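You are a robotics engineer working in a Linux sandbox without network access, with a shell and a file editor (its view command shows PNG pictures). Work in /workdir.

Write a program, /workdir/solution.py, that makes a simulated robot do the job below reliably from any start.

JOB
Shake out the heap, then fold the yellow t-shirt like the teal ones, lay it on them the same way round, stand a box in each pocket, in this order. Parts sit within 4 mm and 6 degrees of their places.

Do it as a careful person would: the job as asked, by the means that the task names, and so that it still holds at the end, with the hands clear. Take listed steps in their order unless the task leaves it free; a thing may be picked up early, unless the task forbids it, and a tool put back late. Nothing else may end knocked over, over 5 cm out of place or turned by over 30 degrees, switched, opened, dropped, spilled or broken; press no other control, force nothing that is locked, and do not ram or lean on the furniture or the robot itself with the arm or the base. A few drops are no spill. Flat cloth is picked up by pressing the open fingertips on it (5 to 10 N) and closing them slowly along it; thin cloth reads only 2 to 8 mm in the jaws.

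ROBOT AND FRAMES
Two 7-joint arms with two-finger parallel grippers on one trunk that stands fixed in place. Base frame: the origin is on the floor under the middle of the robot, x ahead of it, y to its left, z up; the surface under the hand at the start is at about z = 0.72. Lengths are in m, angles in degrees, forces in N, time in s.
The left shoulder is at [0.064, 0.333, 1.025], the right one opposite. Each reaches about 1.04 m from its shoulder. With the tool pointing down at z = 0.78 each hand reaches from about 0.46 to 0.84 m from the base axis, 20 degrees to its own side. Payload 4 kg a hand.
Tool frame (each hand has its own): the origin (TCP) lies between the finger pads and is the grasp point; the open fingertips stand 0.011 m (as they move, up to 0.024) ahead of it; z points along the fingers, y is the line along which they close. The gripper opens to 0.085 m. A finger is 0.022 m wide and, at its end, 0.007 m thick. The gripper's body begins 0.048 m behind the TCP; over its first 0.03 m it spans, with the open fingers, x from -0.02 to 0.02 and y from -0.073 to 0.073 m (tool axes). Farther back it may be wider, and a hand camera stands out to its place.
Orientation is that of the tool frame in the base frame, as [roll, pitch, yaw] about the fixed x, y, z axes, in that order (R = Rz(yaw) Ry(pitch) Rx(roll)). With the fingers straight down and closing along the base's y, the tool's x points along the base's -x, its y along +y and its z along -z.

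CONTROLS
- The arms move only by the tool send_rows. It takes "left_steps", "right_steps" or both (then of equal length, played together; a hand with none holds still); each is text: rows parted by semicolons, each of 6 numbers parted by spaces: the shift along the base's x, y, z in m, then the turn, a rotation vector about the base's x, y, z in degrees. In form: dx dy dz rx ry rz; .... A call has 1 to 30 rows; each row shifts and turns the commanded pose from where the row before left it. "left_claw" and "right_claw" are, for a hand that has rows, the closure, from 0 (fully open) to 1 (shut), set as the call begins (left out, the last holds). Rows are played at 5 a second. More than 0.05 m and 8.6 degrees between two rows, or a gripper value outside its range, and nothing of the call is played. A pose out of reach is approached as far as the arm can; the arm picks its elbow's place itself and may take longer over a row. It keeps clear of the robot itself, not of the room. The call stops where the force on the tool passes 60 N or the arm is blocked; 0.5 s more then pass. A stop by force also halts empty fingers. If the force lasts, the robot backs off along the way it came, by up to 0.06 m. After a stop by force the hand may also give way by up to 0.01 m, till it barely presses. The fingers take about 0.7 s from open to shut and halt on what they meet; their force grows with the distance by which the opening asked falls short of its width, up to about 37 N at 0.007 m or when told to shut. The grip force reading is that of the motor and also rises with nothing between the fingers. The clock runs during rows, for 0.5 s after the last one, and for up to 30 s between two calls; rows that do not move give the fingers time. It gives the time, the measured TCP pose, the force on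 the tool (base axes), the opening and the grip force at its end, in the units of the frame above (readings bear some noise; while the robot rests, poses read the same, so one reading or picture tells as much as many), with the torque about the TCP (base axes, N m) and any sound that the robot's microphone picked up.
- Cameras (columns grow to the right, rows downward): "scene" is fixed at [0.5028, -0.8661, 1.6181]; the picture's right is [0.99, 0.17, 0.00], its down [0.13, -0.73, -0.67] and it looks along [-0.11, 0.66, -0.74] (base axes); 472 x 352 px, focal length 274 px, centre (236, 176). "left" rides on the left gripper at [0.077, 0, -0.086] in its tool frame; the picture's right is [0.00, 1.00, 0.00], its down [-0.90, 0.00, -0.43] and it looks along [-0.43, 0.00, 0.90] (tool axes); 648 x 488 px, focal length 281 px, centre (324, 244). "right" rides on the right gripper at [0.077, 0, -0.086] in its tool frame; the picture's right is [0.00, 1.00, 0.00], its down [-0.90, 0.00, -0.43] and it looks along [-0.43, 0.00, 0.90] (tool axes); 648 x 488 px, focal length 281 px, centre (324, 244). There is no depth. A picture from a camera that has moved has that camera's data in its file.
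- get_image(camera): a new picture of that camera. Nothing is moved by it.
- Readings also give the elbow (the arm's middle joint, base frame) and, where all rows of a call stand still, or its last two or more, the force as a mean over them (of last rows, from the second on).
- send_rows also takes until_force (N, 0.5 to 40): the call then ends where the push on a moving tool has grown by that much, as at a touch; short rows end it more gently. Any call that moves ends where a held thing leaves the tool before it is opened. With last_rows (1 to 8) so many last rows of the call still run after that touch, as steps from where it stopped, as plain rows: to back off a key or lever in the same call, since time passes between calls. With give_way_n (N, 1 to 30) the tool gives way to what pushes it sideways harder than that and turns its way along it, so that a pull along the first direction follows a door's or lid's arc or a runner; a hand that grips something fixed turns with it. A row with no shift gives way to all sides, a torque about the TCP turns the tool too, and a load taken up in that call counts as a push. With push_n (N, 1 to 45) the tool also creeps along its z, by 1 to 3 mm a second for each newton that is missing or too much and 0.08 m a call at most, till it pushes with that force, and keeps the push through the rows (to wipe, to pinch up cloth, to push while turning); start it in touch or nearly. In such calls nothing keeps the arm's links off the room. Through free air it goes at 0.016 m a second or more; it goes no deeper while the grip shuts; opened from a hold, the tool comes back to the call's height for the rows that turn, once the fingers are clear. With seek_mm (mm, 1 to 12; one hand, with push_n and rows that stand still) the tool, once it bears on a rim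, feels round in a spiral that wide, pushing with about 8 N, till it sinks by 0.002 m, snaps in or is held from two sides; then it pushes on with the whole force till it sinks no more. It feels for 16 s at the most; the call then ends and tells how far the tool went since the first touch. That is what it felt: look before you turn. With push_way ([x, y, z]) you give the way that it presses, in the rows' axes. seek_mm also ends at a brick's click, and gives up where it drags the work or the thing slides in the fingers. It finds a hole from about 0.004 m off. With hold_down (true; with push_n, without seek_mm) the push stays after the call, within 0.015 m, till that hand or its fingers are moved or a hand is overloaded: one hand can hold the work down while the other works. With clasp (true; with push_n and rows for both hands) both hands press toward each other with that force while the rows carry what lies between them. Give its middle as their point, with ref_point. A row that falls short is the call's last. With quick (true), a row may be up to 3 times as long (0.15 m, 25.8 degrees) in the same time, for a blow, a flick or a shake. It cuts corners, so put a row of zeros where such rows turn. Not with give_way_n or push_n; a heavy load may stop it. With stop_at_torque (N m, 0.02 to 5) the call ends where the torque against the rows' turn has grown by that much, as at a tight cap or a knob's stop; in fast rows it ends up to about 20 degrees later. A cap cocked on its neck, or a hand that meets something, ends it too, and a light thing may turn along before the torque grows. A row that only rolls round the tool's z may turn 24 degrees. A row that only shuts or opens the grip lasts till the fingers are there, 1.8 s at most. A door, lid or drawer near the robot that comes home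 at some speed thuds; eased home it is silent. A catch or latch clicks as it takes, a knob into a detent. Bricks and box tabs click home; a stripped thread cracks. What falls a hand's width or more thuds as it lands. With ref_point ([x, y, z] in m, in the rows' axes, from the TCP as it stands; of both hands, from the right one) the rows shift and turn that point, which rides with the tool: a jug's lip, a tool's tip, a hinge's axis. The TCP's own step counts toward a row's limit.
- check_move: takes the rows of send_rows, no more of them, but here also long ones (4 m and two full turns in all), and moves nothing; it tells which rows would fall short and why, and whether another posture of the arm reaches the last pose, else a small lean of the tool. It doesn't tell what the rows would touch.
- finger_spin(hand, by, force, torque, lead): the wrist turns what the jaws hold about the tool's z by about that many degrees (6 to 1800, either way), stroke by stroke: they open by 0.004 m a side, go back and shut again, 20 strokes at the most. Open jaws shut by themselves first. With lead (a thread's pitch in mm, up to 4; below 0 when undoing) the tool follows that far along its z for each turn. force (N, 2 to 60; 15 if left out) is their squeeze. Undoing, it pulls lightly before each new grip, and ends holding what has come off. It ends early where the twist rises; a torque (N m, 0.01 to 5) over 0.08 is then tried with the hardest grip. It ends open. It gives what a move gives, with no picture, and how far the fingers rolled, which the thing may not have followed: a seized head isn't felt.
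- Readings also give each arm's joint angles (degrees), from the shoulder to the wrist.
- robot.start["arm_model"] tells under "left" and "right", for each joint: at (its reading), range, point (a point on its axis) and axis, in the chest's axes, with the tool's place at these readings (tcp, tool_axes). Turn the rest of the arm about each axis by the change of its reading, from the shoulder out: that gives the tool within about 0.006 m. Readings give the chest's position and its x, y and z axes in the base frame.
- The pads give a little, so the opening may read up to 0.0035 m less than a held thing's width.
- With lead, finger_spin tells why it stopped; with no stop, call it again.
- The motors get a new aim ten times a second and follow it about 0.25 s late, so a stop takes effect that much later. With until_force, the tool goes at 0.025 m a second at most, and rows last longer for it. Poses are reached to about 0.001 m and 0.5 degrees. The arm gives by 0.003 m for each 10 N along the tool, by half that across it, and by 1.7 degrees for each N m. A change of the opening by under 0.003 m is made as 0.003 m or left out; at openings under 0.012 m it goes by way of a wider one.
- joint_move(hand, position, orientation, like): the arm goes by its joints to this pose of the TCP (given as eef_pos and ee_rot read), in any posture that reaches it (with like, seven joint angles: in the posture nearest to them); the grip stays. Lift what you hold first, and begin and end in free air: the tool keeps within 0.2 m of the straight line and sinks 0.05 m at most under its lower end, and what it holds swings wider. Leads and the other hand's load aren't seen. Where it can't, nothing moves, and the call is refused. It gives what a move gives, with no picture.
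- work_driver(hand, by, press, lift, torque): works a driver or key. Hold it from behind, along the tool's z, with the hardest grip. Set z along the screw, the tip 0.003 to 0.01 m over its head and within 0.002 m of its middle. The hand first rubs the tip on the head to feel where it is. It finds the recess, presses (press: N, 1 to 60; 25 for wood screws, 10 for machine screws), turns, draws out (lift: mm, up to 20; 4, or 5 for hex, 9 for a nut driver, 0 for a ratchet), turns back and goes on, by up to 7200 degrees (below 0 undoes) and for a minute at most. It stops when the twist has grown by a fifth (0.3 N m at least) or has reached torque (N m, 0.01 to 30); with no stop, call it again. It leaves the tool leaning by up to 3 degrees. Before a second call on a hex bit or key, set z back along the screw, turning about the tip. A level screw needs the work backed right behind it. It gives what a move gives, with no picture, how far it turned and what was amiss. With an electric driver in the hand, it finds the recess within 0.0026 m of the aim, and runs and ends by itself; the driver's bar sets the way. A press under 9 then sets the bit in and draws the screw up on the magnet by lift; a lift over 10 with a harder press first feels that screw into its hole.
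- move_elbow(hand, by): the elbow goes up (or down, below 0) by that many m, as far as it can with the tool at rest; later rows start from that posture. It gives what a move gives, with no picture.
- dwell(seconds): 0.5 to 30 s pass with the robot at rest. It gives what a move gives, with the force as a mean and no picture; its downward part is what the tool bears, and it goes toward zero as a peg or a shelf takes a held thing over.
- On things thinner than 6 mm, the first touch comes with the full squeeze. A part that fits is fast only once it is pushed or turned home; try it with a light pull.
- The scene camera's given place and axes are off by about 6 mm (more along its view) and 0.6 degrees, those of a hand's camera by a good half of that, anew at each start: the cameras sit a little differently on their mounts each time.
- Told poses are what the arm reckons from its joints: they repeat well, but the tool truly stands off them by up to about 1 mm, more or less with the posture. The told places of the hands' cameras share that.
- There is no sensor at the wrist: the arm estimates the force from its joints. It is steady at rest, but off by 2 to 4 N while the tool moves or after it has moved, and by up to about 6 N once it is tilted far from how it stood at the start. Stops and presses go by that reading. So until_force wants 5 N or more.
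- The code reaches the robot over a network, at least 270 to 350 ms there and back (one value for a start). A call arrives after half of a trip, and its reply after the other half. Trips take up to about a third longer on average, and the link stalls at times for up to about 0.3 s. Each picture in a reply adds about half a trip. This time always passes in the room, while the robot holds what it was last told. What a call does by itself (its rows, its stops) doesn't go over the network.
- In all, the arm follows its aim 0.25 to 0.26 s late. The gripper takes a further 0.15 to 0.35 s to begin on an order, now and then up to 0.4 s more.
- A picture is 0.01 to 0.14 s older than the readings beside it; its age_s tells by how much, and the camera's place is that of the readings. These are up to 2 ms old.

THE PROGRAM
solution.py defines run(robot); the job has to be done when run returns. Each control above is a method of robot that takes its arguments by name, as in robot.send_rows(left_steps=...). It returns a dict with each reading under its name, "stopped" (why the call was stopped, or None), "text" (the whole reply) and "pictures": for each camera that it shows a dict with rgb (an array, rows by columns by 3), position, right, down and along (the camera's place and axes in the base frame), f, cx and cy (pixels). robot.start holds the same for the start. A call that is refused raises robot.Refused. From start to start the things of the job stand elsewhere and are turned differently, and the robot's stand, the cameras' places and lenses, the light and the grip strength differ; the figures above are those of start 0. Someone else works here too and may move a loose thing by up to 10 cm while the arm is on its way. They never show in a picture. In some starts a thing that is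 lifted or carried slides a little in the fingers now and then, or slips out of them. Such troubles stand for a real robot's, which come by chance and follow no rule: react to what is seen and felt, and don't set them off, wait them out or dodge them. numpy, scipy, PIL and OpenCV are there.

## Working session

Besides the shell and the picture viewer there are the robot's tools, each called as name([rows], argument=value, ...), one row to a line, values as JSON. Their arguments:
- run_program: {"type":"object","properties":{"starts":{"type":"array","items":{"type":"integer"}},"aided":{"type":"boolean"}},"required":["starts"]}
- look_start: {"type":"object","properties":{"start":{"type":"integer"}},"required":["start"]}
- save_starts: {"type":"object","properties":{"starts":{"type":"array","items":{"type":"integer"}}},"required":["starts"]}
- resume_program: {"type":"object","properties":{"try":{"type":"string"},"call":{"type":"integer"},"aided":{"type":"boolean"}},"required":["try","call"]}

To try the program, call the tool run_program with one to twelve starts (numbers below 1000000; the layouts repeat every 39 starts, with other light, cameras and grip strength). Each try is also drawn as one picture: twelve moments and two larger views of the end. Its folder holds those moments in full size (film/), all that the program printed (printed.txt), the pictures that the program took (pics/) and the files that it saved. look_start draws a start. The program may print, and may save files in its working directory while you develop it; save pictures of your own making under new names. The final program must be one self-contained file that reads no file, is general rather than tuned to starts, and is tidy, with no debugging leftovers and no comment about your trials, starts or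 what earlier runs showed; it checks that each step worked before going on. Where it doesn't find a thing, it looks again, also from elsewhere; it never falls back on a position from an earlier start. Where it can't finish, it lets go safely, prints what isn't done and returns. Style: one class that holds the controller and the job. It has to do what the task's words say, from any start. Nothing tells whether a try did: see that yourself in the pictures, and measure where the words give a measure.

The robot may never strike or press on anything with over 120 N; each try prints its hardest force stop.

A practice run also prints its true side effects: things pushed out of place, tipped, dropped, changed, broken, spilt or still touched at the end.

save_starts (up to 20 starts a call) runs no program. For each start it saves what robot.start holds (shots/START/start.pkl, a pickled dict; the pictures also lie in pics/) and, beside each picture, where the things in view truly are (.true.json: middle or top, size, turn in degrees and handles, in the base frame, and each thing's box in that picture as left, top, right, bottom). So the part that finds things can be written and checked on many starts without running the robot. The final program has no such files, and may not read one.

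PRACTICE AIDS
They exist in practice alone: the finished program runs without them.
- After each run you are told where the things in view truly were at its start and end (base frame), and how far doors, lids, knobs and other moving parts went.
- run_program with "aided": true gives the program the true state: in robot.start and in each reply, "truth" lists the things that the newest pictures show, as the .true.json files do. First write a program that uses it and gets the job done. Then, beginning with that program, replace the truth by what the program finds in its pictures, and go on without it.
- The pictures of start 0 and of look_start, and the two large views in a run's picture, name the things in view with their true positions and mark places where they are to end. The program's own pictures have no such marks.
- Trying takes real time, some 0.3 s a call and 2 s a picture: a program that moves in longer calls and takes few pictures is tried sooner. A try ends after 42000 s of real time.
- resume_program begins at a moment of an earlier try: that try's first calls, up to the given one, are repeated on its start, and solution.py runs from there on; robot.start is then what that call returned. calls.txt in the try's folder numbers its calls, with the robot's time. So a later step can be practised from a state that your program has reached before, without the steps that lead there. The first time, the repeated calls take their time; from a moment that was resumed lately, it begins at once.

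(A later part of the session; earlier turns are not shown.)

View /workdir/runs/002_start1/pics/000_scene.png

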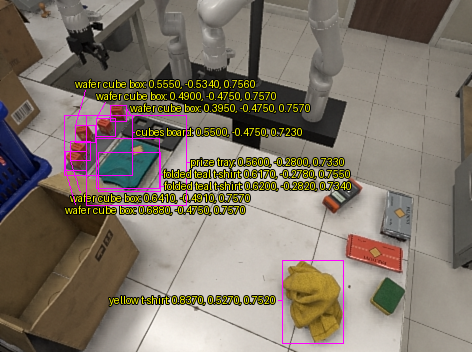

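```bash
cd /workdir; mkdir -p dev; cat > dev/mont.py <<'E'
import pickle,numpy as np,cv2,json
for cam in ['scene','left','right']:
  for k in range(0,39,12):
    ims=[]
    for s in range(k,k+12):
        if s>38: ims.append(np.zeros((352,472,3),np.uint8)); continue
        d=pickle.load(open(f'shots/{s}/start.pkl','rb'))
        im=cv2.resize(d['pictures'][cam]['rgb'],(472,352),interpolation=cv2.INTER_AREA)[:,:,::-1].copy()
        cv2.putText(im,str(s),(5,25),0,0.9,(0,255,0),2)
        ims.append(im)
    cv2.imwrite(f'dev/m_{cam}_{k}.png',np.vstack([np.hstack(ims[i:i+4]) for i in range(0,12,4)]))
for s in range(39):
    d=pickle.load(open(f'shots/{s}/start.pkl','rb'))
    T=json.load(open(f'shots/{s}/pics/000_scene.true.json'))['things']
    p=d['pictures']['scene']
    print(s,'cam',p['position'],p['f'],p['rgb'].shape,d['pictures']['left']['f'],d['pictures']['left']['rgb'].shape,'L',d['left_eef_pos'],'R',d['right_eef_pos'],d['chest position'])
    for t in T:
        if t['name'] in('yellow t-shirt',): print('    ',t['name'],t['centre'],t['top_z'],t['lies_open'])
        if t['name'] in('prize tray','cubes board','folded teal t-shirt'): print('    ',t['name'],t['centre'],t['size'],t['yaw'])
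E
python3 dev/mont.py
```

```text
0 cam [ 0.5028 -0.8661  1.6181] 274.3 (352, 472, 3) 281.1 (488, 648, 3) L [0.3731, -0.0469, 1.0236] R [0.5359, -0.5281, 0.9904] [0.0001, 0.0001, 1.0248]
     yellow t-shirt [0.706, 0.474, 0.752] 0.831 0.21
     cubes board [0.45, -0.525, 0.723] [0.1, 0.34, 0.006] -90.0
     folded teal t-shirt [0.517, -0.328, 0.755] [0.189, 0.229, 0.021] -90.0
     folded teal t-shirt [0.52, -0.332, 0.734] [0.189, 0.229, 0.021] -90.0
     prize tray [0.46, -0.33, 0.733] [0.25, 0.39, 0.026] -90.0
1 cam [1.1654 0.394  1.7262] 313.2 (352, 472, 3) 281.1 (488, 648, 3) L [0.3763, 0.01, 0.9855] R [0.4449, -0.4417, 1.0484] [0.0, 0.0001, 1.0248]
     yellow t-shirt [0.837, 0.527, 0.752] 0.831 0.21
     cubes board [0.55, -0.475, 0.723] [0.1, 0.34, 0.006] -90.0
     prize tray [0.56, -0.28, 0.733] [0.25, 0.39, 0.026] -90.0
     folded teal t-shirt [0.617, -0.278, 0.755] [0.189, 0.229, 0.021] -90.0
     folded teal t-shirt [0.62, -0.282, 0.734] [0.189, 0.229, 0.021] -90.0
2 cam [0.9551 0.9346 1.5281] 319.5 (352, 472, 3) 281.1 (488, 648, 3) L [0.5057, 0.1999, 1.0096] R [0.5064, -0.1957, 0.9935] [-0.0001, -0.0, 1.0248]
     yellow t-shirt [0.695, 0.763, 0.752] 0.831 0.2
     folded teal t-shirt [0.517, -0.078, 0.755] [0.189, 0.229, 0.021] -90.0
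     folded teal t-shirt [0.52, -0.082, 0.734] [0.189, 0.229, 0.021] -90.0
     cubes board [0.469, -0.282, 0.723] [0.1, 0.34, 0.006] -93.0
     prize tray [0.46, -0.08, 0.733] [0.25, 0.39, 0.026] -90.0
3 cam [1.2156 0.1889 1.7441] 320.5 (352, 472, 3) 281.1 (488, 648, 3) L [0.4582, 0.0415, 0.9972] R [0.4013, -0.4428, 1.0924] [-0.0001, -0.0, 1.0249]
     yellow t-shirt [0.764, 0.536, 0.752] 0.831 0.21
     cubes board [0.506, -0.478, 0.723] [0.1, 0.34, 0.006] -89.0
     prize tray [0.51, -0.28, 0.733] [0.25, 0.39, 0.026] -90.0
     folded teal t-shirt [0.567, -0.278, 0.755] [0.189, 0.229, 0.021] -90.0
     folded teal t-shirt [0.57, -0.282, 0.734] [0.189, 0.229, 0.021] -90.0
4 cam [0.7355 1.2698 1.7002] 461.1 (352, 472, 3) 281.1 (488, 648, 3) L [0.5434, 0.0122, 1.0879] R [0.5242, -0.3736, 1.0241] [0.0, 0.0001, 1.0248]
     yellow t-shirt [0.769, 0.583, 0.752] 0.831 0.2
     folded teal t-shirt [0.567, -0.228, 0.755] [0.189, 0.229, 0.021] -90.0
     cubes board [0.482, -0.431, 0.723] [0.1, 0.34, 0.006] -89.0
     folded teal t-shirt [0.57, -0.232, 0.734] [0.189, 0.229, 0.021] -90.0
     prize tray [0.51, -0.23, 0.733] [0.25, 0.39, 0.026] -90.0
5 cam [0.9399 0.9209 1.4801] 352.1 (352, 472, 3) 281.1 (488, 648, 3) L [0.5388, 0.0724, 1.081] R [0.5332, -0.5269, 1.0022] [0.0001, 0.0, 1.0248]
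     yellow t-shirt [0.831, 0.514, 0.752] 0.831 0.21
     cubes board [0.552, -0.495, 0.723] [0.1, 0.34, 0.006] -82.0
     folded teal t-shirt [0.617, -0.278, 0.755] [0.189, 0.229, 0.021] -90.0
     prize tray [0.56, -0.28, 0.733] [0.25, 0.39, 0.026] -90.0
     folded teal t-shirt [0.62, -0.282, 0.734] [0.189, 0.229, 0.021] -90.0
6 cam [-0.3431 -0.5623  1.5263] 413.3 (352, 472, 3) 281.1 (488, 648, 3) L [0.4543, -0.0715, 1.0533] R [0.5219, -0.5573, 0.985] [0.0001, -0.0001, 1.0247]
     yellow t-shirt [0.674, 0.443, 0.752] 0.831 0.21
     cubes board [0.402, -0.596, 0.723] [0.1, 0.34, 0.006] -92.0
     folded teal t-shirt [0.467, -0.378, 0.755] [0.189, 0.229, 0.021] -90.0
     folded teal t-shirt [0.47, -0.382, 0.734] [0.189, 0.229, 0.021] -90.0
     prize tray [0.41, -0.38, 0.733] [0.25, 0.39, 0.026] -90.0
7 cam [ 0.6629 -0.9471  1.5647] 287.6 (352, 472, 3) 281.1 (488, 648, 3) L [0.3754, -0.0096, 1.0289] R [0.4548, -0.5256, 1.0433] [-0.0001, -0.0001, 1.0249]
     yellow t-shirt [0.708, 0.423, 0.752] 0.831 0.2
     cubes board [0.45, -0.575, 0.723] [0.1, 0.34, 0.006] -90.0
     folded teal t-shirt [0.517, -0.378, 0.755] [0.189, 0.229, 0.021] -90.0
     folded teal t-shirt [0.52, -0.382, 0.734] [0.189, 0.229, 0.021] -90.0
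     prize tray [0.46, -0.38, 0.733] [0.25, 0.39, 0.026] -90.0
8 cam [0.8569 0.5585 1.8002] 315.3 (352, 472, 3) 281.1 (488, 648, 3) L [0.3763, 0.0051, 0.9955] R [0.472, -0.4389, 1.002] [-0.0001, -0.0, 1.0248]
     yellow t-shirt [0.707, 0.553, 0.752] 0.831 0.21
     cubes board [0.45, -0.475, 0.723] [0.1, 0.34, 0.006] -90.0
     folded teal t-shirt [0.517, -0.278, 0.755] [0.189, 0.229, 0.021] -90.0
     folded teal t-shirt [0.52, -0.282, 0.734] [0.189, 0.229, 0.021] -90.0
     prize tray [0.46, -0.28, 0.733] [0.25, 0.39, 0.026] -90.0
9 cam [1.0812 0.6731 1.5336] 347.9 (352, 472, 3) 281.1 (488, 648, 3) L [0.5754, 0.039, 1.0542] R [0.4887, -0.5721, 1.0143] [0.0001, 0.0001, 1.0248]
     yellow t-shirt [0.73, 0.542, 0.752] 0.831 0.2
     cubes board [0.463, -0.501, 0.723] [0.1, 0.34, 0.006] -86.0
     folded teal t-shirt [0.517, -0.278, 0.755] [0.189, 0.229, 0.021] -90.0
     folded teal t-shirt [0.52, -0.282, 0.734] [0.189, 0.229, 0.021] -90.0
     prize tray [0.46, -0.28, 0.733] [0.25, 0.39, 0.026] -90.0
10 cam [0.9858 0.5226 1.8232] 327.5 (352, 472, 3) 281.1 (488, 648, 3) L [0.3759, 0.0087, 0.9836] R [0.4703, -0.3993, 1.0423] [0.0001, -0.0, 1.0247]
     yellow t-shirt [0.809, 0.505, 0.752] 0.831 0.21
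     prize tray [0.56, -0.28, 0.733] [0.25, 0.39, 0.026] -90.0
     cubes board [0.55, -0.475, 0.723] [0.1, 0.34, 0.006] -90.0
     folded teal t-shirt [0.617, -0.278, 0.755] [0.189, 0.229, 0.021] -90.0
     folded teal t-shirt [0.62, -0.282, 0.734] [0.189, 0.229, 0.021] -90.0
11 cam [ 0.7493 -0.6142  1.6964] 278.7 (352, 472, 3) 281.1 (488, 648, 3) L [0.5392, 0.0634, 1.0782] R [0.4505, -0.3037, 1.0818] [-0.0001, 0.0001, 1.0249]
     yellow t-shirt [0.854, 0.601, 0.752] 0.831 0.21
     prize tray [0.61, -0.23, 0.733] [0.25, 0.39, 0.026] -90.0
     folded teal t-shirt [0.667, -0.229, 0.755] [0.189, 0.229, 0.021] -90.0
     cubes board [0.576, -0.433, 0.723] [0.1, 0.34, 0.006] -92.0
     folded teal t-shirt [0.67, -0.232, 0.734] [0.189, 0.229, 0.021] -90.0
12 cam [1.2635 0.5637 1.4947] 332.4 (352, 472, 3) 281.1 (488, 648, 3) L [0.5387, 0.0742, 1.0619] R [0.523, -0.3449, 1.0178] [-0.0001, 0.0002, 1.0248]
     yellow t-shirt [0.75, 0.55, 0.752] 0.831 0.21
     folded teal t-shirt [0.567, -0.228, 0.755] [0.189, 0.229, 0.021] -90.0
     cubes board [0.5, -0.425, 0.723] [0.1, 0.34, 0.006] -90.0
     folded teal t-shirt [0.57, -0.232, 0.734] [0.189, 0.229, 0.021] -90.0
     prize tray [0.51, -0.23, 0.733] [0.25, 0.39, 0.026] -90.0
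13 cam [ 0.8331 -0.9264  1.9104] 408.1 (352, 472, 3) 281.1 (488, 648, 3) L [0.5398, 0.0653, 1.0831] R [0.4701, -0.4796, 1.0584] [-0.0, -0.0002, 1.0248]
     yellow t-shirt [0.721, 0.595, 0.752] 0.831 0.21
     cubes board [0.45, -0.425, 0.723] [0.1, 0.34, 0.006] -90.0
     folded teal t-shirt [0.517, -0.228, 0.755] [0.189, 0.229, 0.021] -90.0
     folded teal t-shirt [0.52, -0.232, 0.734] [0.189, 0.229, 0.021] -90.0
     prize tray [0.46, -0.23, 0.733] [0.25, 0.39, 0.026] -90.0
14 cam [1.1606 0.4399 1.6446] 330.3 (352, 472, 3) 281.1 (488, 648, 3) L [0.3734, -0.041, 1.0395] R [0.434, -0.5435, 1.0928] [-0.0, -0.0002, 1.0247]
     yellow t-shirt [0.763, 0.504, 0.752] 0.831 0.21
     cubes board [0.5, -0.525, 0.723] [0.1, 0.34, 0.006] -90.0
     folded teal t-shirt [0.567, -0.328, 0.755] [0.189, 0.229, 0.021] -90.0
     prize tray [0.51, -0.33, 0.733] [0.25, 0.39, 0.026] -90.0
     folded teal t-shirt [0.57, -0.332, 0.734] [0.189, 0.229, 0.021] -90.0
15 cam [0.9855 0.6447 1.7155] 308.2 (352, 472, 3) 281.1 (488, 648, 3) L [0.3736, 0.0386, 1.0449] R [0.4401, -0.446, 1.076] [0.0, 0.0001, 1.0248]
     yellow t-shirt [0.817, 0.521, 0.752] 0.831 0.2
     cubes board [0.55, -0.475, 0.723] [0.1, 0.34, 0.006] -90.0
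     prize tray [0.56, -0.28, 0.733] [0.25, 0.39, 0.026] -90.0
     folded teal t-shirt [0.617, -0.278, 0.755] [0.189, 0.229, 0.021] -90.0
     folded teal t-shirt [0.62, -0.282, 0.734] [0.189, 0.229, 0.021] -90.0
16 cam [1.025  0.4269 1.7762] 339.8 (352, 472, 3) 281.1 (488, 648, 3) L [0.376, -0.017, 0.9844] R [0.4708, -0.4418, 1.0834] [0.0001, -0.0001, 1.0248]
     yellow t-shirt [0.799, 0.473, 0.752] 0.831 0.2
     prize tray [0.56, -0.33, 0.733] [0.25, 0.39, 0.026] -90.0
     folded teal t-shirt [0.617, -0.328, 0.755] [0.189, 0.229, 0.021] -90.0
     cubes board [0.55, -0.525, 0.723] [0.1, 0.34, 0.006] -90.0
     folded teal t-shirt [0.62, -0.332, 0.734] [0.189, 0.229, 0.021] -90.0
17 cam [0.8758 0.5727 1.7922] 300.3 (352, 472, 3) 281.1 (488, 648, 3) L [0.376, 0.0191, 1.0396] R [0.4912, -0.4198, 1.024] [-0.0001, 0.0001, 1.0245]
     yellow t-shirt [0.752, 0.573, 0.752] 0.831 0.2
     cubes board [0.493, -0.441, 0.723] [0.1, 0.34, 0.006] -93.0
     folded teal t-shirt [0.567, -0.228, 0.755] [0.189, 0.229, 0.021] -90.0
     folded teal t-shirt [0.57, -0.232, 0.734] [0.189, 0.229, 0.021] -90.0
     prize tray [0.51, -0.23, 0.733] [0.25, 0.39, 0.026] -90.0
18 cam [1.3836 0.2609 1.583 ] 326.5 (352, 472, 3) 281.1 (488, 648, 3) L [0.3761, -0.0076, 1.0196] R [0.4716, -0.4385, 1.0698] [0.0001, 0.0002, 1.0248]
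     yellow t-shirt [0.817, 0.534, 0.752] 0.831 0.21
     cubes board [0.55, -0.475, 0.723] [0.1, 0.34, 0.006] -90.0
     prize tray [0.56, -0.28, 0.733] [0.25, 0.39, 0.026] -90.0
     folded teal t-shirt [0.617, -0.278, 0.755] [0.189, 0.229, 0.021] -90.0
     folded teal t-shirt [0.62, -0.282, 0.734] [0.189, 0.229, 0.021] -90.0
19 cam [0.978  0.5589 1.7687] 328.9 (352, 472, 3) 281.1 (488, 648, 3) L [0.4571, 0.0499, 0.9964] R [0.4491, -0.3054, 1.0527] [0.0, 0.0, 1.0247]
     yellow t-shirt [0.749, 0.586, 0.752] 0.831 0.21
     folded teal t-shirt [0.567, -0.228, 0.755] [0.189, 0.229, 0.021] -90.0
     prize tray [0.51, -0.23, 0.733] [0.25, 0.39, 0.026] -90.0
     folded teal t-shirt [0.57, -0.232, 0.734] [0.189, 0.229, 0.021] -90.0
     cubes board [0.518, -0.438, 0.723] [0.1, 0.34, 0.006] -91.0
20 cam [0.8786 0.8883 1.4998] 325.8 (352, 472, 3) 281.1 (488, 648, 3) L [0.3738, 0.0406, 1.0531] R [0.488, -0.3935, 1.0147] [0.0002, 0.0001, 1.0246]
     yellow t-shirt [0.704, 0.587, 0.752] 0.831 0.21
     cubes board [0.45, -0.425, 0.723] [0.1, 0.34, 0.006] -90.0
     folded teal t-shirt [0.517, -0.228, 0.755] [0.189, 0.229, 0.021] -90.0
     folded teal t-shirt [0.52, -0.232, 0.734] [0.189, 0.229, 0.021] -90.0
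     prize tray [0.46, -0.23, 0.733] [0.25, 0.39, 0.026] -90.0
21 cam [ 0.9778 -0.6491  1.8397] 331.4 (352, 472, 3) 281.1 (488, 648, 3) L [0.453, -0.0788, 1.0732] R [0.2076, -0.7816, 0.994] [-0.0, -0.0002, 1.0248]
     yellow t-shirt [0.704, 0.183, 0.752] 0.831 0.21
     cubes board [0.45, -0.775, 0.723] [0.1, 0.34, 0.006] -90.0
     prize tray [0.46, -0.58, 0.733] [0.25, 0.39, 0.026] -90.0
     folded teal t-shirt [0.517, -0.578, 0.755] [0.189, 0.229, 0.021] -90.0
     folded teal t-shirt [0.52, -0.582, 0.734] [0.189, 0.229, 0.021] -90.0
22 cam [1.2273 0.365  1.6837] 327.6 (352, 472, 3) 281.1 (488, 648, 3) L [0.3763, -0.0034, 0.9977] R [0.4989, -0.4223, 1.0706] [-0.0002, 0.0001, 1.0249]
     yellow t-shirt [0.81, 0.563, 0.752] 0.831 0.21
     cubes board [0.55, -0.475, 0.723] [0.1, 0.34, 0.006] -90.0
     folded teal t-shirt [0.617, -0.278, 0.755] [0.189, 0.229, 0.021] -90.0
     prize tray [0.56, -0.28, 0.733] [0.25, 0.39, 0.026] -90.0
     folded teal t-shirt [0.62, -0.282, 0.734] [0.189, 0.229, 0.021] -90.0
23 cam [ 0.7009 -0.6383  1.6942] 270.5 (352, 472, 3) 281.1 (488, 648, 3) L [0.452, 0.0869, 1.0452] R [0.4967, -0.4641, 1.0532] [-0.0001, -0.0001, 1.0246]
     yellow t-shirt [0.747, 0.576, 0.752] 0.831 0.2
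     cubes board [0.501, -0.432, 0.723] [0.1, 0.34, 0.006] -89.0
     folded teal t-shirt [0.567, -0.228, 0.755] [0.189, 0.229, 0.021] -90.0
     folded teal t-shirt [0.57, -0.232, 0.734] [0.189, 0.229, 0.021] -90.0
     prize tray [0.51, -0.23, 0.733] [0.25, 0.39, 0.026] -90.0
24 cam [1.0236 0.653  1.6317] 346.1 (352, 472, 3) 281.1 (488, 648, 3) L [0.3762, 0.0016, 1.0353] R [0.4697, -0.4777, 1.0477] [-0.0001, -0.0001, 1.0248]
     yellow t-shirt [0.799, 0.408, 0.752] 0.831 0.21
     prize tray [0.56, -0.38, 0.733] [0.25, 0.39, 0.026] -90.0
     folded teal t-shirt [0.617, -0.378, 0.755] [0.189, 0.229, 0.021] -90.0
     cubes board [0.55, -0.575, 0.723] [0.1, 0.34, 0.006] -90.0
     folded teal t-shirt [0.62, -0.382, 0.734] [0.189, 0.229, 0.021] -90.0
25 cam [ 1.1234 -0.0439  1.8155] 319.7 (352, 472, 3) 281.1 (488, 648, 3) L [0.3751, 0.0257, 1.0485] R [0.4211, -0.5163, 1.0923] [-0.0002, -0.0001, 1.0246]
     yellow t-shirt [0.751, 0.5, 0.752] 0.831 0.21
     cubes board [0.487, -0.531, 0.723] [0.1, 0.34, 0.006] -94.0
     prize tray [0.51, -0.33, 0.733] [0.25, 0.39, 0.026] -90.0
     folded teal t-shirt [0.567, -0.328, 0.755] [0.189, 0.229, 0.021] -90.0
     folded teal t-shirt [0.57, -0.332, 0.734] [0.189, 0.229, 0.021] -90.0
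26 cam [1.2304 0.3577 1.65  ] 310.7 (352, 472, 3) 281.1 (488, 648, 3) L [0.5425, -0.0315, 1.0688] R [0.3335, -0.4848, 0.9864] [0.0, -0.0001, 1.0249]
     yellow t-shirt [0.778, 0.414, 0.752] 0.831 0.21
     prize tray [0.51, -0.38, 0.733] [0.25, 0.39, 0.026] -90.0
     cubes board [0.5, -0.575, 0.723] [0.1, 0.34, 0.006] -90.0
     folded teal t-shirt [0.567, -0.378, 0.755] [0.189, 0.229, 0.021] -90.0
     folded teal t-shirt [0.57, -0.382, 0.734] [0.189, 0.229, 0.021] -90.0
27 cam [1.0786 0.3232 1.8026] 314.2 (352, 472, 3) 281.1 (488, 648, 3) L [0.3759, 0.0151, 0.9994] R [0.4639, -0.4231, 1.0466] [0.0, 0.0001, 1.0247]
     yellow t-shirt [0.74, 0.522, 0.752] 0.831 0.21
     cubes board [0.499, -0.494, 0.723] [0.1, 0.34, 0.006] -97.0
     folded teal t-shirt [0.567, -0.278, 0.755] [0.189, 0.229, 0.021] -90.0
     prize tray [0.51, -0.28, 0.733] [0.25, 0.39, 0.026] -90.0
     folded teal t-shirt [0.57, -0.282, 0.734] [0.189, 0.229, 0.021] -90.0
28 cam [1.04   1.1815 1.6347] 483.6 (352, 472, 3) 281.1 (488, 648, 3) L [0.5375, 0.0795, 1.0288] R [0.4995, -0.3777, 0.9816] [-0.0001, 0.0001, 1.0247]
     yellow t-shirt [0.766, 0.524, 0.752] 0.831 0.21
     folded teal t-shirt [0.567, -0.278, 0.755] [0.189, 0.229, 0.021] -90.0
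     folded teal t-shirt [0.57, -0.282, 0.734] [0.189, 0.229, 0.021] -90.0
     cubes board [0.5, -0.475, 0.723] [0.1, 0.34, 0.006] -90.0
     prize tray [0.51, -0.28, 0.733] [0.25, 0.39, 0.026] -90.0
29 cam [ 0.6612 -1.0252  1.75  ] 408.2 (352, 472, 3) 281.1 (488, 648, 3) L [0.4546, 0.0656, 1.0757] R [0.4582, -0.4288, 1.022] [0.0001, 0.0, 1.0248]
     yellow t-shirt [0.789, 0.609, 0.752] 0.831 0.21
     cubes board [0.502, -0.425, 0.723] [0.1, 0.34, 0.006] -89.0
     folded teal t-shirt [0.567, -0.228, 0.755] [0.189, 0.229, 0.021] -90.0
     prize tray [0.51, -0.23, 0.733] [0.25, 0.39, 0.026] -90.0
     folded teal t-shirt [0.57, -0.232, 0.734] [0.189, 0.229, 0.021] -90.0
30 cam [1.1956 0.596  1.4598] 334.5 (352, 472, 3) 281.1 (488, 648, 3) L [0.376, -0.0025, 1.0094] R [0.5448, -0.5374, 1.005] [-0.0001, -0.0002, 1.0248]
     yellow t-shirt [0.692, 0.518, 0.752] 0.831 0.21
     cubes board [0.45, -0.525, 0.723] [0.1, 0.34, 0.006] -90.0
     folded teal t-shirt [0.517, -0.328, 0.755] [0.189, 0.229, 0.021] -90.0
     folded teal t-shirt [0.52, -0.332, 0.734] [0.189, 0.229, 0.021] -90.0
     prize tray [0.46, -0.33, 0.733] [0.25, 0.39, 0.026] -90.0
31 cam [-0.2661 -0.6077  1.5715] 364.0 (352, 472, 3) 281.1 (488, 648, 3) L [0.373, -0.0509, 1.0749] R [0.4675, -0.5895, 1.032] [0.0001, -0.0002, 1.0247]
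     yellow t-shirt [0.692, 0.436, 0.752] 0.831 0.2
     cubes board [0.405, -0.578, 0.723] [0.1, 0.34, 0.006] -91.0
     folded teal t-shirt [0.467, -0.378, 0.755] [0.189, 0.229, 0.021] -90.0
     folded teal t-shirt [0.47, -0.382, 0.734] [0.189, 0.229, 0.021] -90.0
     prize tray [0.41, -0.38, 0.733] [0.25, 0.39, 0.026] -90.0
32 cam [0.9177 0.9469 1.4909] 299.8 (352, 472, 3) 281.1 (488, 648, 3) L [0.4459, 0.1151, 1.0607] R [0.4516, -0.3032, 1.0907] [-0.0001, 0.0001, 1.025]
     yellow t-shirt [0.791, 0.664, 0.752] 0.831 0.21
     prize tray [0.56, -0.18, 0.733] [0.25, 0.39, 0.026] -90.0
     cubes board [0.54, -0.383, 0.723] [0.1, 0.34, 0.006] -89.0
     folded teal t-shirt [0.617, -0.178, 0.755] [0.189, 0.229, 0.021] -90.0
     folded teal t-shirt [0.62, -0.182, 0.734] [0.189, 0.229, 0.021] -90.0
33 cam [0.7224 0.9347 1.5366] 317.5 (352, 472, 3) 281.1 (488, 648, 3) L [0.3754, 0.0211, 0.9983] R [0.5195, -0.3513, 0.9926] [0.0, -0.0, 1.0247]
     yellow t-shirt [0.776, 0.581, 0.752] 0.831 0.21
     folded teal t-shirt [0.567, -0.228, 0.755] [0.189, 0.229, 0.021] -90.0
     cubes board [0.51, -0.437, 0.723] [0.1, 0.34, 0.006] -90.0
     folded teal t-shirt [0.57, -0.232, 0.734] [0.189, 0.229, 0.021] -90.0
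     prize tray [0.51, -0.23, 0.733] [0.25, 0.39, 0.026] -90.0
34 cam [0.9495 0.7934 1.5931] 327.8 (352, 472, 3) 281.1 (488, 648, 3) L [0.454, 0.0713, 1.0608] R [0.5273, -0.3391, 0.9945] [0.0, -0.0, 1.0249]
     yellow t-shirt [0.762, 0.557, 0.752] 0.831 0.21
     folded teal t-shirt [0.567, -0.228, 0.755] [0.189, 0.229, 0.021] -90.0
     folded teal t-shirt [0.57, -0.232, 0.734] [0.189, 0.229, 0.021] -90.0
     cubes board [0.5, -0.425, 0.723] [0.1, 0.34, 0.006] -90.0
     prize tray [0.51, -0.23, 0.733] [0.25, 0.39, 0.026] -90.0
35 cam [ 0.0851 -0.6042  1.7237] 284.8 (352, 472, 3) 281.1 (488, 648, 3) L [0.5402, 0.0582, 1.0768] R [0.4937, -0.5681, 1.0156] [0.0001, 0.0001, 1.0249]
     yellow t-shirt [0.701, 0.558, 0.752] 0.831 0.2
     cubes board [0.45, -0.475, 0.723] [0.1, 0.34, 0.006] -90.0
     folded teal t-shirt [0.517, -0.278, 0.755] [0.189, 0.229, 0.021] -90.0
     folded teal t-shirt [0.52, -0.282, 0.734] [0.189, 0.229, 0.021] -90.0
     prize tray [0.46, -0.28, 0.733] [0.25, 0.39, 0.026] -90.0
36 cam [1.1505 0.8532 1.8617] 462.4 (352, 472, 3) 281.1 (488, 648, 3) L [0.3753, 0.0213, 0.9934] R [0.4974, -0.4828, 1.0087] [-0.0, -0.0001, 1.0247]
     yellow t-shirt [0.746, 0.461, 0.752] 0.831 0.2
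     cubes board [0.489, -0.537, 0.723] [0.1, 0.34, 0.006] -90.0
     folded teal t-shirt [0.567, -0.328, 0.755] [0.189, 0.229, 0.021] -90.0
     folded teal t-shirt [0.57, -0.332, 0.734] [0.189, 0.229, 0.021] -90.0
     prize tray [0.51, -0.33, 0.733] [0.25, 0.39, 0.026] -90.0
37 cam [0.9213 0.4782 1.7573] 355.3 (352, 472, 3) 281.1 (488, 648, 3) L [0.3749, -0.0295, 1.0224] R [0.5229, -0.5409, 1.01] [0.0001, 0.0, 1.0247]
     yellow t-shirt [0.666, 0.439, 0.752] 0.831 0.21
     folded teal t-shirt [0.467, -0.378, 0.755] [0.189, 0.229, 0.021] -90.0
     cubes board [0.4, -0.575, 0.723] [0.1, 0.34, 0.006] -90.0
     folded teal t-shirt [0.47, -0.382, 0.734] [0.189, 0.229, 0.021] -90.0
     prize tray [0.41, -0.38, 0.733] [0.25, 0.39, 0.026] -90.0
38 cam [1.0609 0.4887 1.7302] 330.0 (352, 472, 3) 281.1 (488, 648, 3) L [0.3762, 0.0003, 1.0362] R [0.4484, -0.3895, 1.0422] [0.0, 0.0, 1.0248]
     yellow t-shirt [0.702, 0.532, 0.752] 0.831 0.21
     folded teal t-shirt [0.517, -0.278, 0.755] [0.189, 0.229, 0.021] -90.0
     cubes board [0.45, -0.475, 0.723] [0.1, 0.34, 0.006] -90.0
     folded teal t-shirt [0.52, -0.282, 0.734] [0.189, 0.229, 0.021] -90.0
     prize tray [0.46, -0.28, 0.733] [0.25, 0.39, 0.026] -90.0
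```

View /workdir/dev/m_scene_0.png

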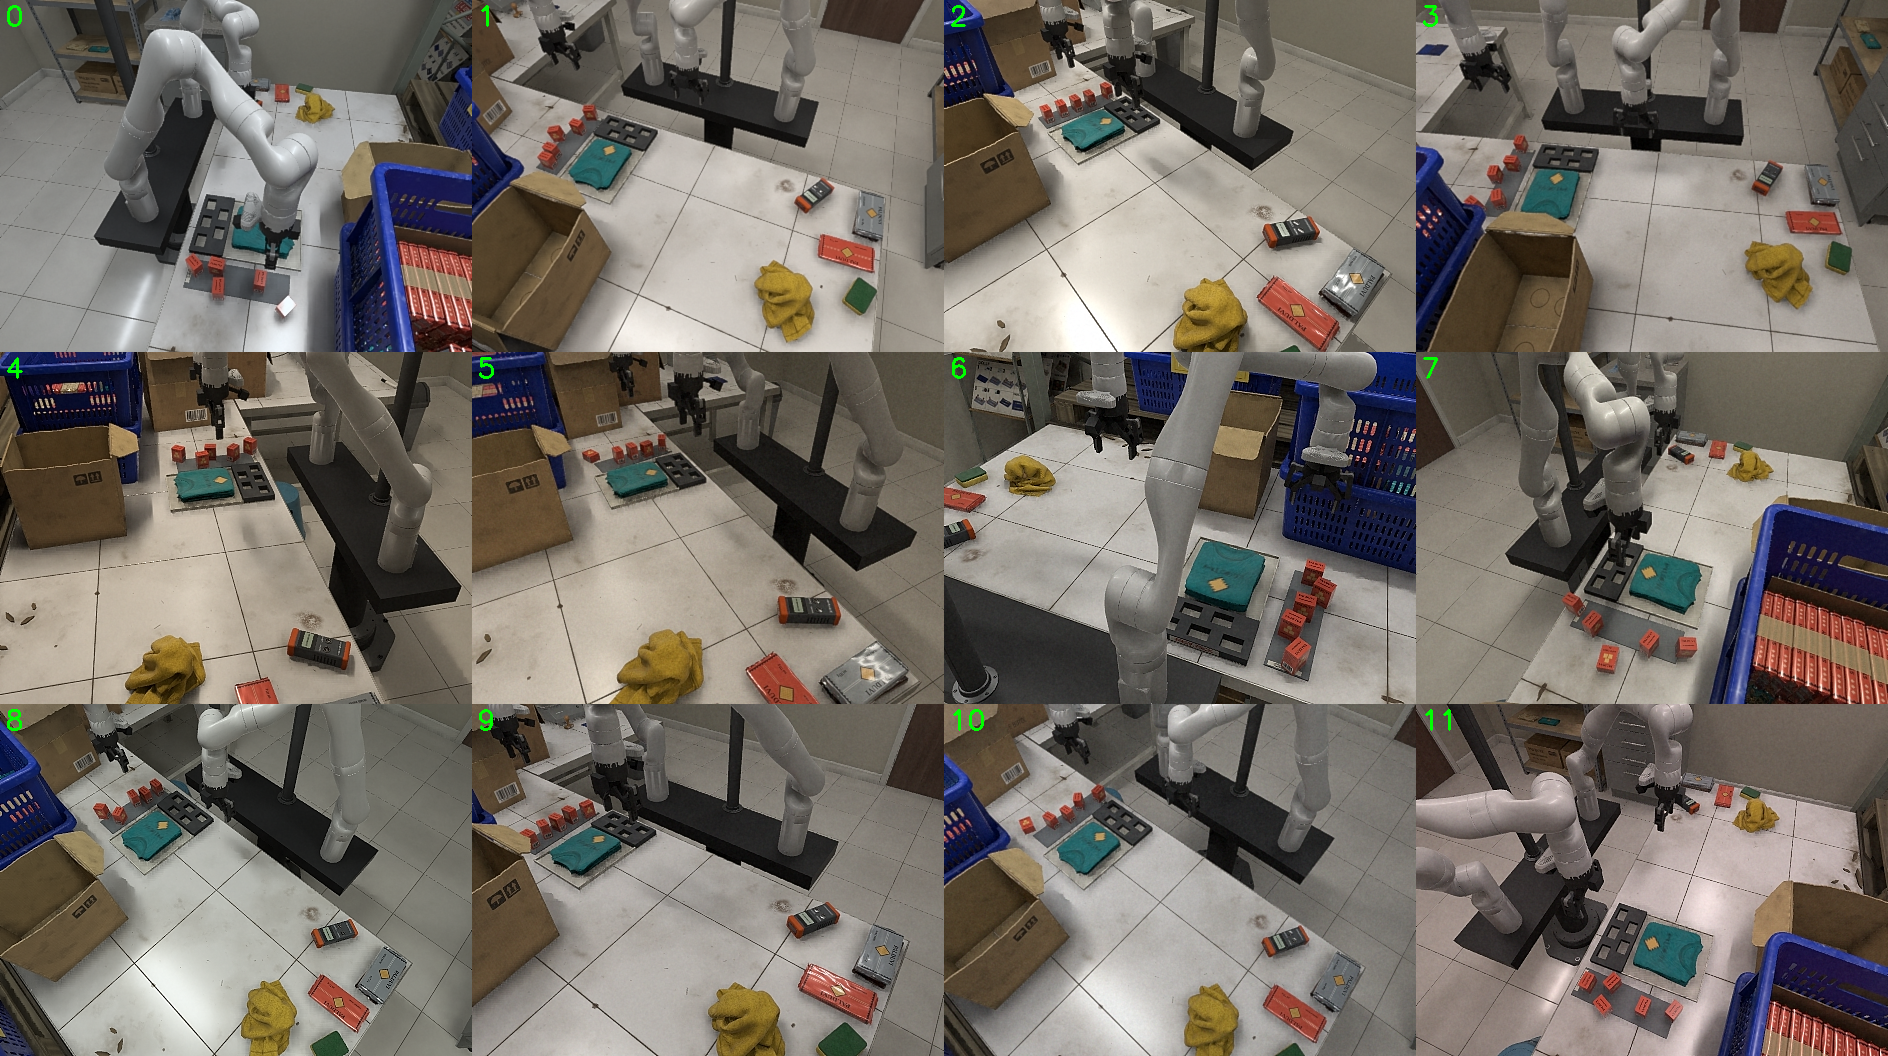

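```bash
cd /workdir; cat > dev/rel.py <<'E'
import json,numpy as np,collections
A=collections.defaultdict(list)
for s in range(39):
    T=json.load(open(f'shots/{s}/pics/000_scene.true.json'))['things']
    tr=[t for t in T if t['name']=='prize tray'][0]['centre']
    o=np.array([tr[0],tr[1],0])
    for t in T:
        A[t['name']].append((s,np.round(np.array(t['centre'])-o,3).tolist(),t.get('size'),t.get('yaw'),t.get('tilt')))
    y=[t for t in T if t['name']=='yellow t-shirt'][0]
    c=np.array(y['centre'])
    print(s,tr[:2],np.round(c-o,2)[:2],'neck',np.round(np.array(y['neck'])-c,3), np.round(np.linalg.norm(np.array(y['own_corners'])[:,:2]-c[:2],axis=1),3), [ (t['tilt']) for t in T if t['name']=='wafer cube box'])
for k,v in A.items():
    P=np.array([x[1] for x in v]); print(k,len(v),P.min(0),P.max(0),v[0][2],sorted(set(x[3] for x in v if x[3] is not None))[:8])
E
python3 dev/rel.py; python3 -c "
import pickle,cv2,numpy as np
ims=[]
for s in (0,3,12,21):
    d=pickle.load(open(f'shots/{s}/start.pkl','rb'))
    ims.append(d['pictures']['right']['rgb'][:,:,::-1])
cv2.imwrite('dev/a.png',cv2.resize(np.vstack([np.hstack(ims[:2]),np.hstack(ims[2:])]),None,fx=1.3,fy=1.3,interpolation=cv2.INTER_CUBIC))"
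```

```text
0 [0.46, -0.33] [0.25 0.8 ] neck [ 0.025  0.084 -0.027] [0.079 0.008 0.11  0.095] [0, 0, 0, 0, 9]
1 [0.56, -0.28] [0.28 0.81] neck [ 0.031  0.081 -0.027] [0.08  0.008 0.11  0.095] [0, 0, 11, 0, 0]
2 [0.46, -0.08] [0.23 0.84] neck [ 0.033  0.081 -0.027] [0.079 0.007 0.111 0.095] [0, 0, 0, 0, 0]
3 [0.51, -0.28] [0.25 0.82] neck [ 0.024  0.084 -0.027] [0.079 0.008 0.11  0.095] [0, 0, 0, 0, 10]
4 [0.51, -0.23] [0.26 0.81] neck [ 0.01   0.087 -0.027] [0.079 0.007 0.11  0.094] [0, 0, 0, 0, 0]
5 [0.56, -0.28] [0.27 0.79] neck [ 0.047  0.074 -0.027] [0.079 0.007 0.11  0.095] [0, 0, 0, 0, 90]
6 [0.41, -0.38] [0.26 0.82] neck [-0.004  0.087 -0.027] [0.08  0.008 0.11  0.095] [0, 0, 0, 0, 0]
7 [0.46, -0.38] [0.25 0.8 ] neck [ 0.031  0.081 -0.027] [0.08  0.008 0.11  0.095] [11, 0, 0, 90, 9]
8 [0.46, -0.28] [0.25 0.83] neck [ 0.037  0.079 -0.027] [0.08  0.007 0.111 0.094] [0, 0, 0, 0, 10]
9 [0.46, -0.28] [0.27 0.82] neck [ 0.01   0.087 -0.027] [0.079 0.007 0.111 0.094] [0, 0, 0, 0, 0]
10 [0.56, -0.28] [0.25 0.78] neck [ 0.033  0.081 -0.027] [0.079 0.007 0.11  0.095] [0, 0, 0, 0, 90]
11 [0.61, -0.23] [0.24 0.83] neck [ 0.025  0.084 -0.027] [0.079 0.008 0.11  0.095] [0, 0, 0, 0, 0]
12 [0.51, -0.23] [0.24 0.78] neck [ 0.017  0.086 -0.027] [0.08  0.008 0.11  0.094] [0, 0, 0, 90, 0]
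13 [0.46, -0.23] [0.26 0.82] neck [-0.006  0.087 -0.027] [0.08  0.008 0.11  0.095] [90, 0, 0, 0, 0]
14 [0.51, -0.33] [0.25 0.83] neck [ 0.005  0.087 -0.027] [0.08  0.008 0.11  0.094] [0, 0, 0, 0, 0]
15 [0.56, -0.28] [0.26 0.8 ] neck [ 0.002  0.087 -0.027] [0.08  0.008 0.111 0.095] [11, 0, 0, 0, 0]
16 [0.56, -0.33] [0.24 0.8 ] neck [ 0.016  0.086 -0.027] [0.08  0.008 0.11  0.094] [10, 0, 12, 0, 0]
17 [0.51, -0.23] [0.24 0.8 ] neck [ 0.025  0.084 -0.027] [0.079 0.008 0.11  0.095] [13, 0, 0, 0, 0]
18 [0.56, -0.28] [0.26 0.81] neck [ 0.046  0.075 -0.027] [0.079 0.007 0.111 0.094] [0, 0, 90, 0, 0]
19 [0.51, -0.23] [0.24 0.82] neck [ 0.011  0.087 -0.027] [0.079 0.007 0.111 0.094] [0, 0, 0, 0, 0]
20 [0.46, -0.23] [0.24 0.82] neck [ 0.005  0.087 -0.027] [0.08  0.007 0.11  0.094] [10, 9, 0, 0, 0]
21 [0.46, -0.58] [0.24 0.76] neck [ 0.014  0.086 -0.027] [0.08  0.008 0.11  0.095] [0, 90, 0, 0, 0]
22 [0.56, -0.28] [0.25 0.84] neck [ 0.022  0.084 -0.027] [0.08  0.008 0.11  0.095] [0, 0, 0, 0, 0]
23 [0.51, -0.23] [0.24 0.81] neck [ 0.013  0.086 -0.027] [0.08  0.008 0.109 0.095] [0, 0, 0, 0, 0]
24 [0.56, -0.38] [0.24 0.79] neck [ 0.02   0.085 -0.027] [0.08  0.008 0.11  0.096] [90, 90, 0, 0, 0]
25 [0.51, -0.33] [0.24 0.83] neck [ 0.037  0.079 -0.027] [0.079 0.008 0.109 0.095] [0, 0, 0, 0, 0]
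26 [0.51, -0.38] [0.27 0.79] neck [ 0.045  0.075 -0.027] [0.079 0.007 0.11  0.095] [9, 11, 0, 10, 0]
27 [0.51, -0.28] [0.23 0.8 ] neck [ 0.018  0.086 -0.027] [0.079 0.007 0.111 0.095] [0, 0, 0, 0, 14]
28 [0.51, -0.28] [0.26 0.8 ] neck [-0.009  0.087 -0.027] [0.079 0.007 0.11  0.094] [0, 0, 0, 0, 0]
29 [0.51, -0.23] [0.28 0.84] neck [ 0.039  0.078 -0.027] [0.08  0.008 0.11  0.095] [11, 0, 0, 0, 0]
30 [0.46, -0.33] [0.23 0.85] neck [ 0.022  0.084 -0.027] [0.079 0.008 0.11  0.095] [0, 0, 0, 0, 90]
31 [0.41, -0.38] [0.28 0.82] neck [ 0.015  0.086 -0.027] [0.08  0.008 0.11  0.095] [0, 0, 0, 0, 0]
32 [0.56, -0.18] [0.23 0.84] neck [ 0.028  0.083 -0.027] [0.079 0.007 0.11  0.094] [0, 0, 0, 0, 11]
33 [0.51, -0.23] [0.27 0.81] neck [ 0.002  0.088 -0.027] [0.079 0.007 0.111 0.094] [10, 0, 0, 0, 0]
34 [0.51, -0.23] [0.25 0.79] neck [ 0.018  0.086 -0.027] [0.079 0.008 0.111 0.095] [90, 0, 0, 0, 11]
35 [0.46, -0.28] [0.24 0.84] neck [ 0.02   0.084 -0.027] [0.08  0.008 0.11  0.095] [0, 0, 0, 0, 11]
36 [0.51, -0.33] [0.24 0.79] neck [ 0.03   0.082 -0.027] [0.08  0.008 0.111 0.095] [0, 0, 0, 0, 11]
37 [0.41, -0.38] [0.26 0.82] neck [ 0.02   0.084 -0.027] [0.08  0.008 0.11  0.096] [0, 0, 0, 0, 0]
38 [0.46, -0.28] [0.24 0.81] neck [ 0.036  0.08  -0.027] [0.079 0.007 0.111 0.094] [0, 0, 0, 8, 12]
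yellow t-shirt 39 [0.23  0.763 0.752] [0.282 0.848 0.752] None []
wafer cube box 195 [-0.199 -0.301  0.737] [ 0.175 -0.155  0.757] [0.048, 0.034, 0.062] [-179.0, -178.0, -177.0, -176.0, -171.0, -170.0, -160.0, -158.0]
strawberry wafer multipack 42 [ 0.341 -0.235  0.889] [ 0.473 -0.226  0.977] [0.187, 0.065, 0.088] [87.0]
cubes board 39 [-0.034 -0.221  0.723] [ 0.009 -0.195  0.723] [0.1, 0.34, 0.006] [-97.0, -94.0, -93.0, -92.0, -91.0, -90.0, -89.0, -86.0]
pandan wafer multipack 38 [ 0.328 -0.446  0.889] [ 0.394 -0.228  0.889] [0.187, 0.065, 0.088] [87.0]
folded teal t-shirt 78 [ 0.057 -0.002  0.734] [0.06  0.002 0.755] [0.189, 0.229, 0.021] [-90.0]
prize tray 39 [0.    0.    0.733] [0.    0.    0.733] [0.25, 0.39, 0.026] [-90.0]
near empty carton flap 28 [0.319 0.095 1.004] [0.319 0.096 1.004] None []
left full carton flap 19 [ 0.074 -0.525  1.122] [ 0.074 -0.525  1.122] None []
cardboard liner flap 1 [ 0.482 -0.119  0.94 ] [ 0.482 -0.119  0.94 ] None []
blue crate 3 [ 0.466 -0.381  1.022] [ 0.466 -0.381  1.022] [0.611, 0.437, 0.369] [-93.0]
```

View /workdir/dev/a.png

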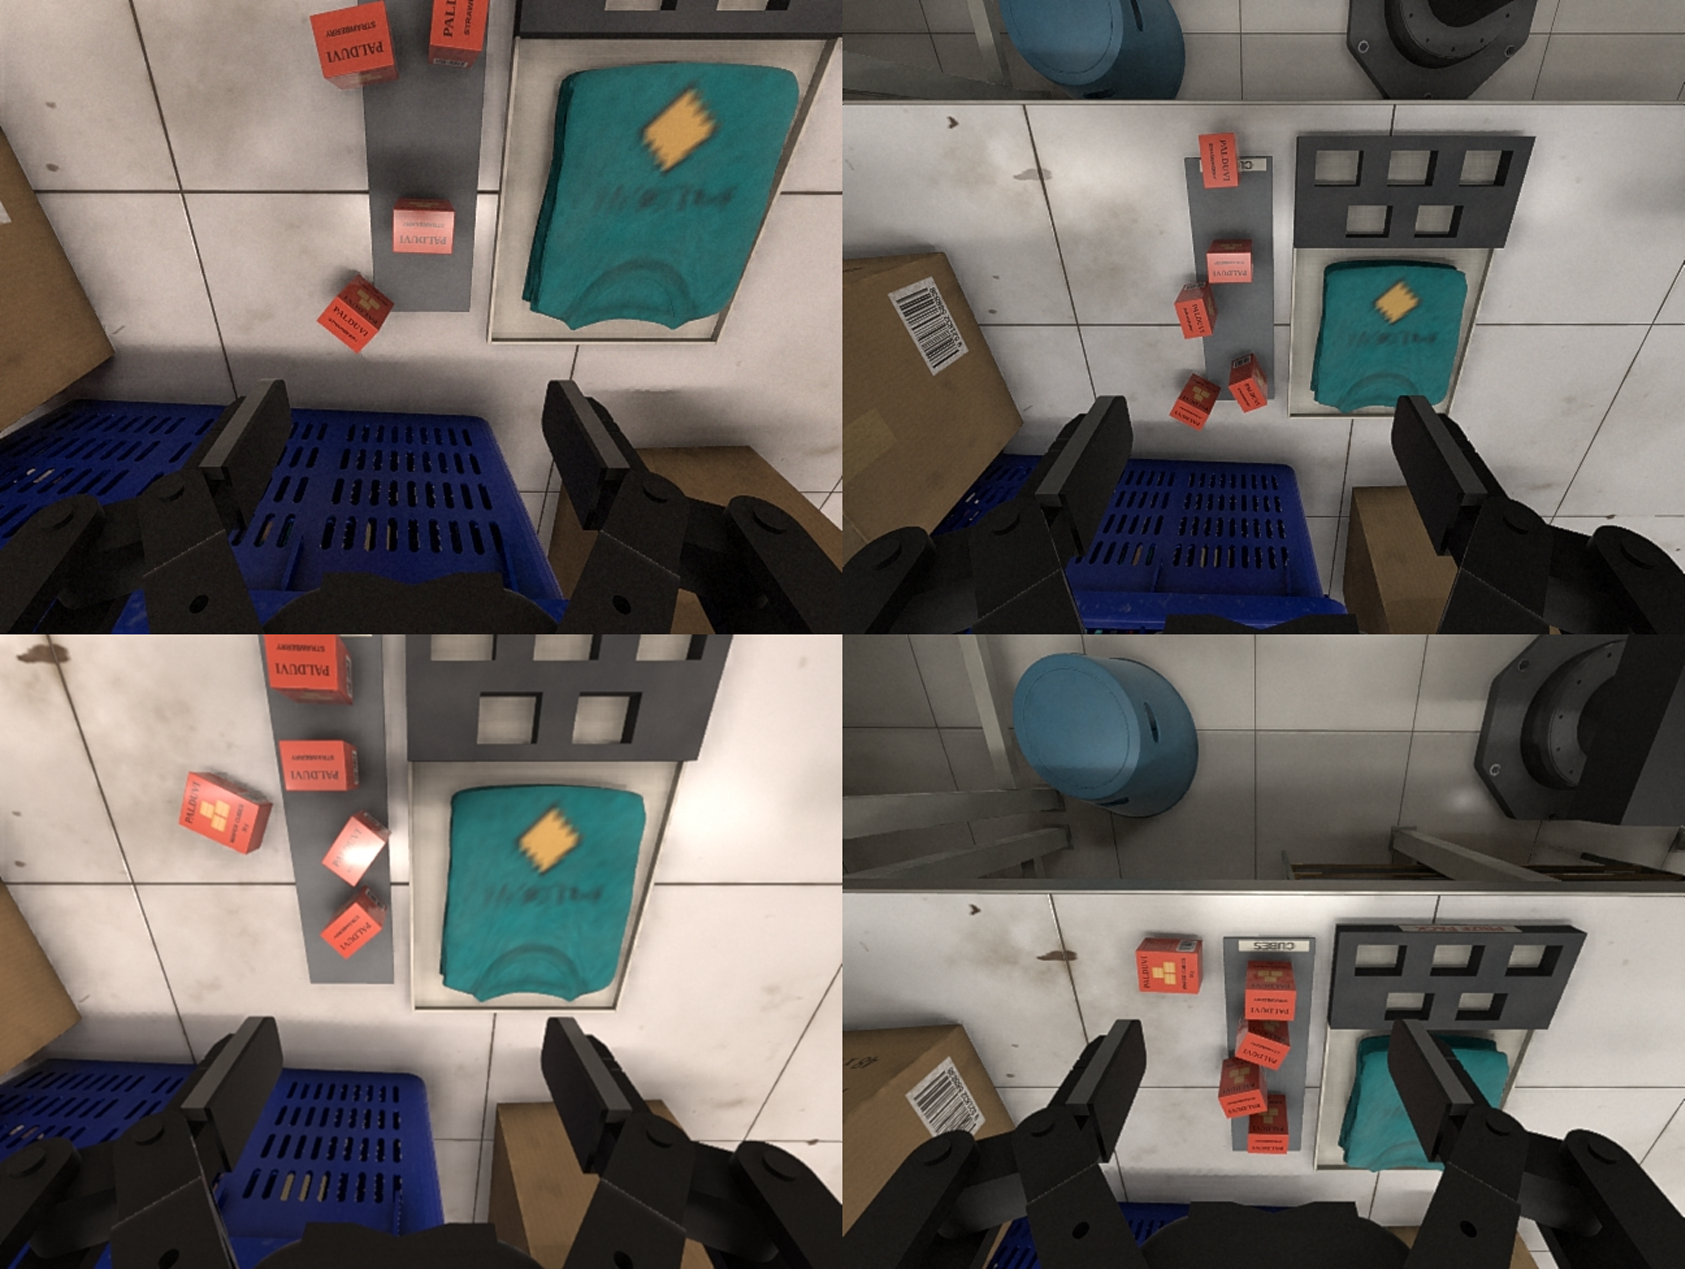

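```bash
cd /workdir; cat > dev/ortho.py <<'E'
import pickle,json,numpy as np,cv2
res=0.0015
xs=np.arange(0.85,-0.4,-res); ys=np.arange(1.25,-0.7,-res)
X,Y=np.meshgrid(xs,ys,indexing='ij')
st=[]
for s in range(39):
    d=pickle.load(open(f'shots/{s}/start.pkl','rb'))
    T=json.load(open(f'shots/{s}/pics/000_scene.true.json'))['things']
    tr=[t for t in T if t['name']=='prize tray'][0]['centre']
    p=d['pictures']['scene']
    if p['position'][1]<0.1: continue
    P=np.stack([X+tr[0],Y+tr[1],np.full_like(X,0.72)],-1)-p['position']
    z=P@p['along']; u=(P@p['right'])/z*p['f']+p['cx']-.5; v=(P@p['down'])/z*p['f']+p['cy']-.5
    im=cv2.remap(p['rgb'],u.astype('f4'),v.astype('f4'),cv2.INTER_LINEAR).astype('f2')
    im[(u<0)|(v<0)|(u>471)|(v>351)]=np.nan
    st.append(im[::2,::2])
m=np.nan_to_num(np.nanmedian(np.array(st,'f4'),0)).astype('u1')[:,:,::-1].copy()
m=cv2.resize(m,None,fx=2,fy=2)
for x in np.arange(-0.3,0.81,0.1):
    r=int((0.85-x)/res); cv2.line(m,(0,r),(25,r),(0,0,255),1); cv2.putText(m,'%.1f'%x,(28,r+4),0,0.5,(0,0,255),1)
    for y in np.arange(-0.6,1.21,0.1): cv2.circle(m,(int((1.25-y)/res),r),2,(255,0,0),-1)
for y in np.arange(-0.6,1.21,0.1):
    c=int((1.25-y)/res); cv2.putText(m,'%.1f'%y,(c-12,15),0,0.5,(0,0,255),1)
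cv2.imwrite('dev/a.png',m)
E
python3 dev/ortho.py 2>&1 | tail -1
```

```text
  m=np.nan_to_num(np.nanmedian(np.array(st,'f4'),0)).astype('u1')[:,:,::-1].copy()
```

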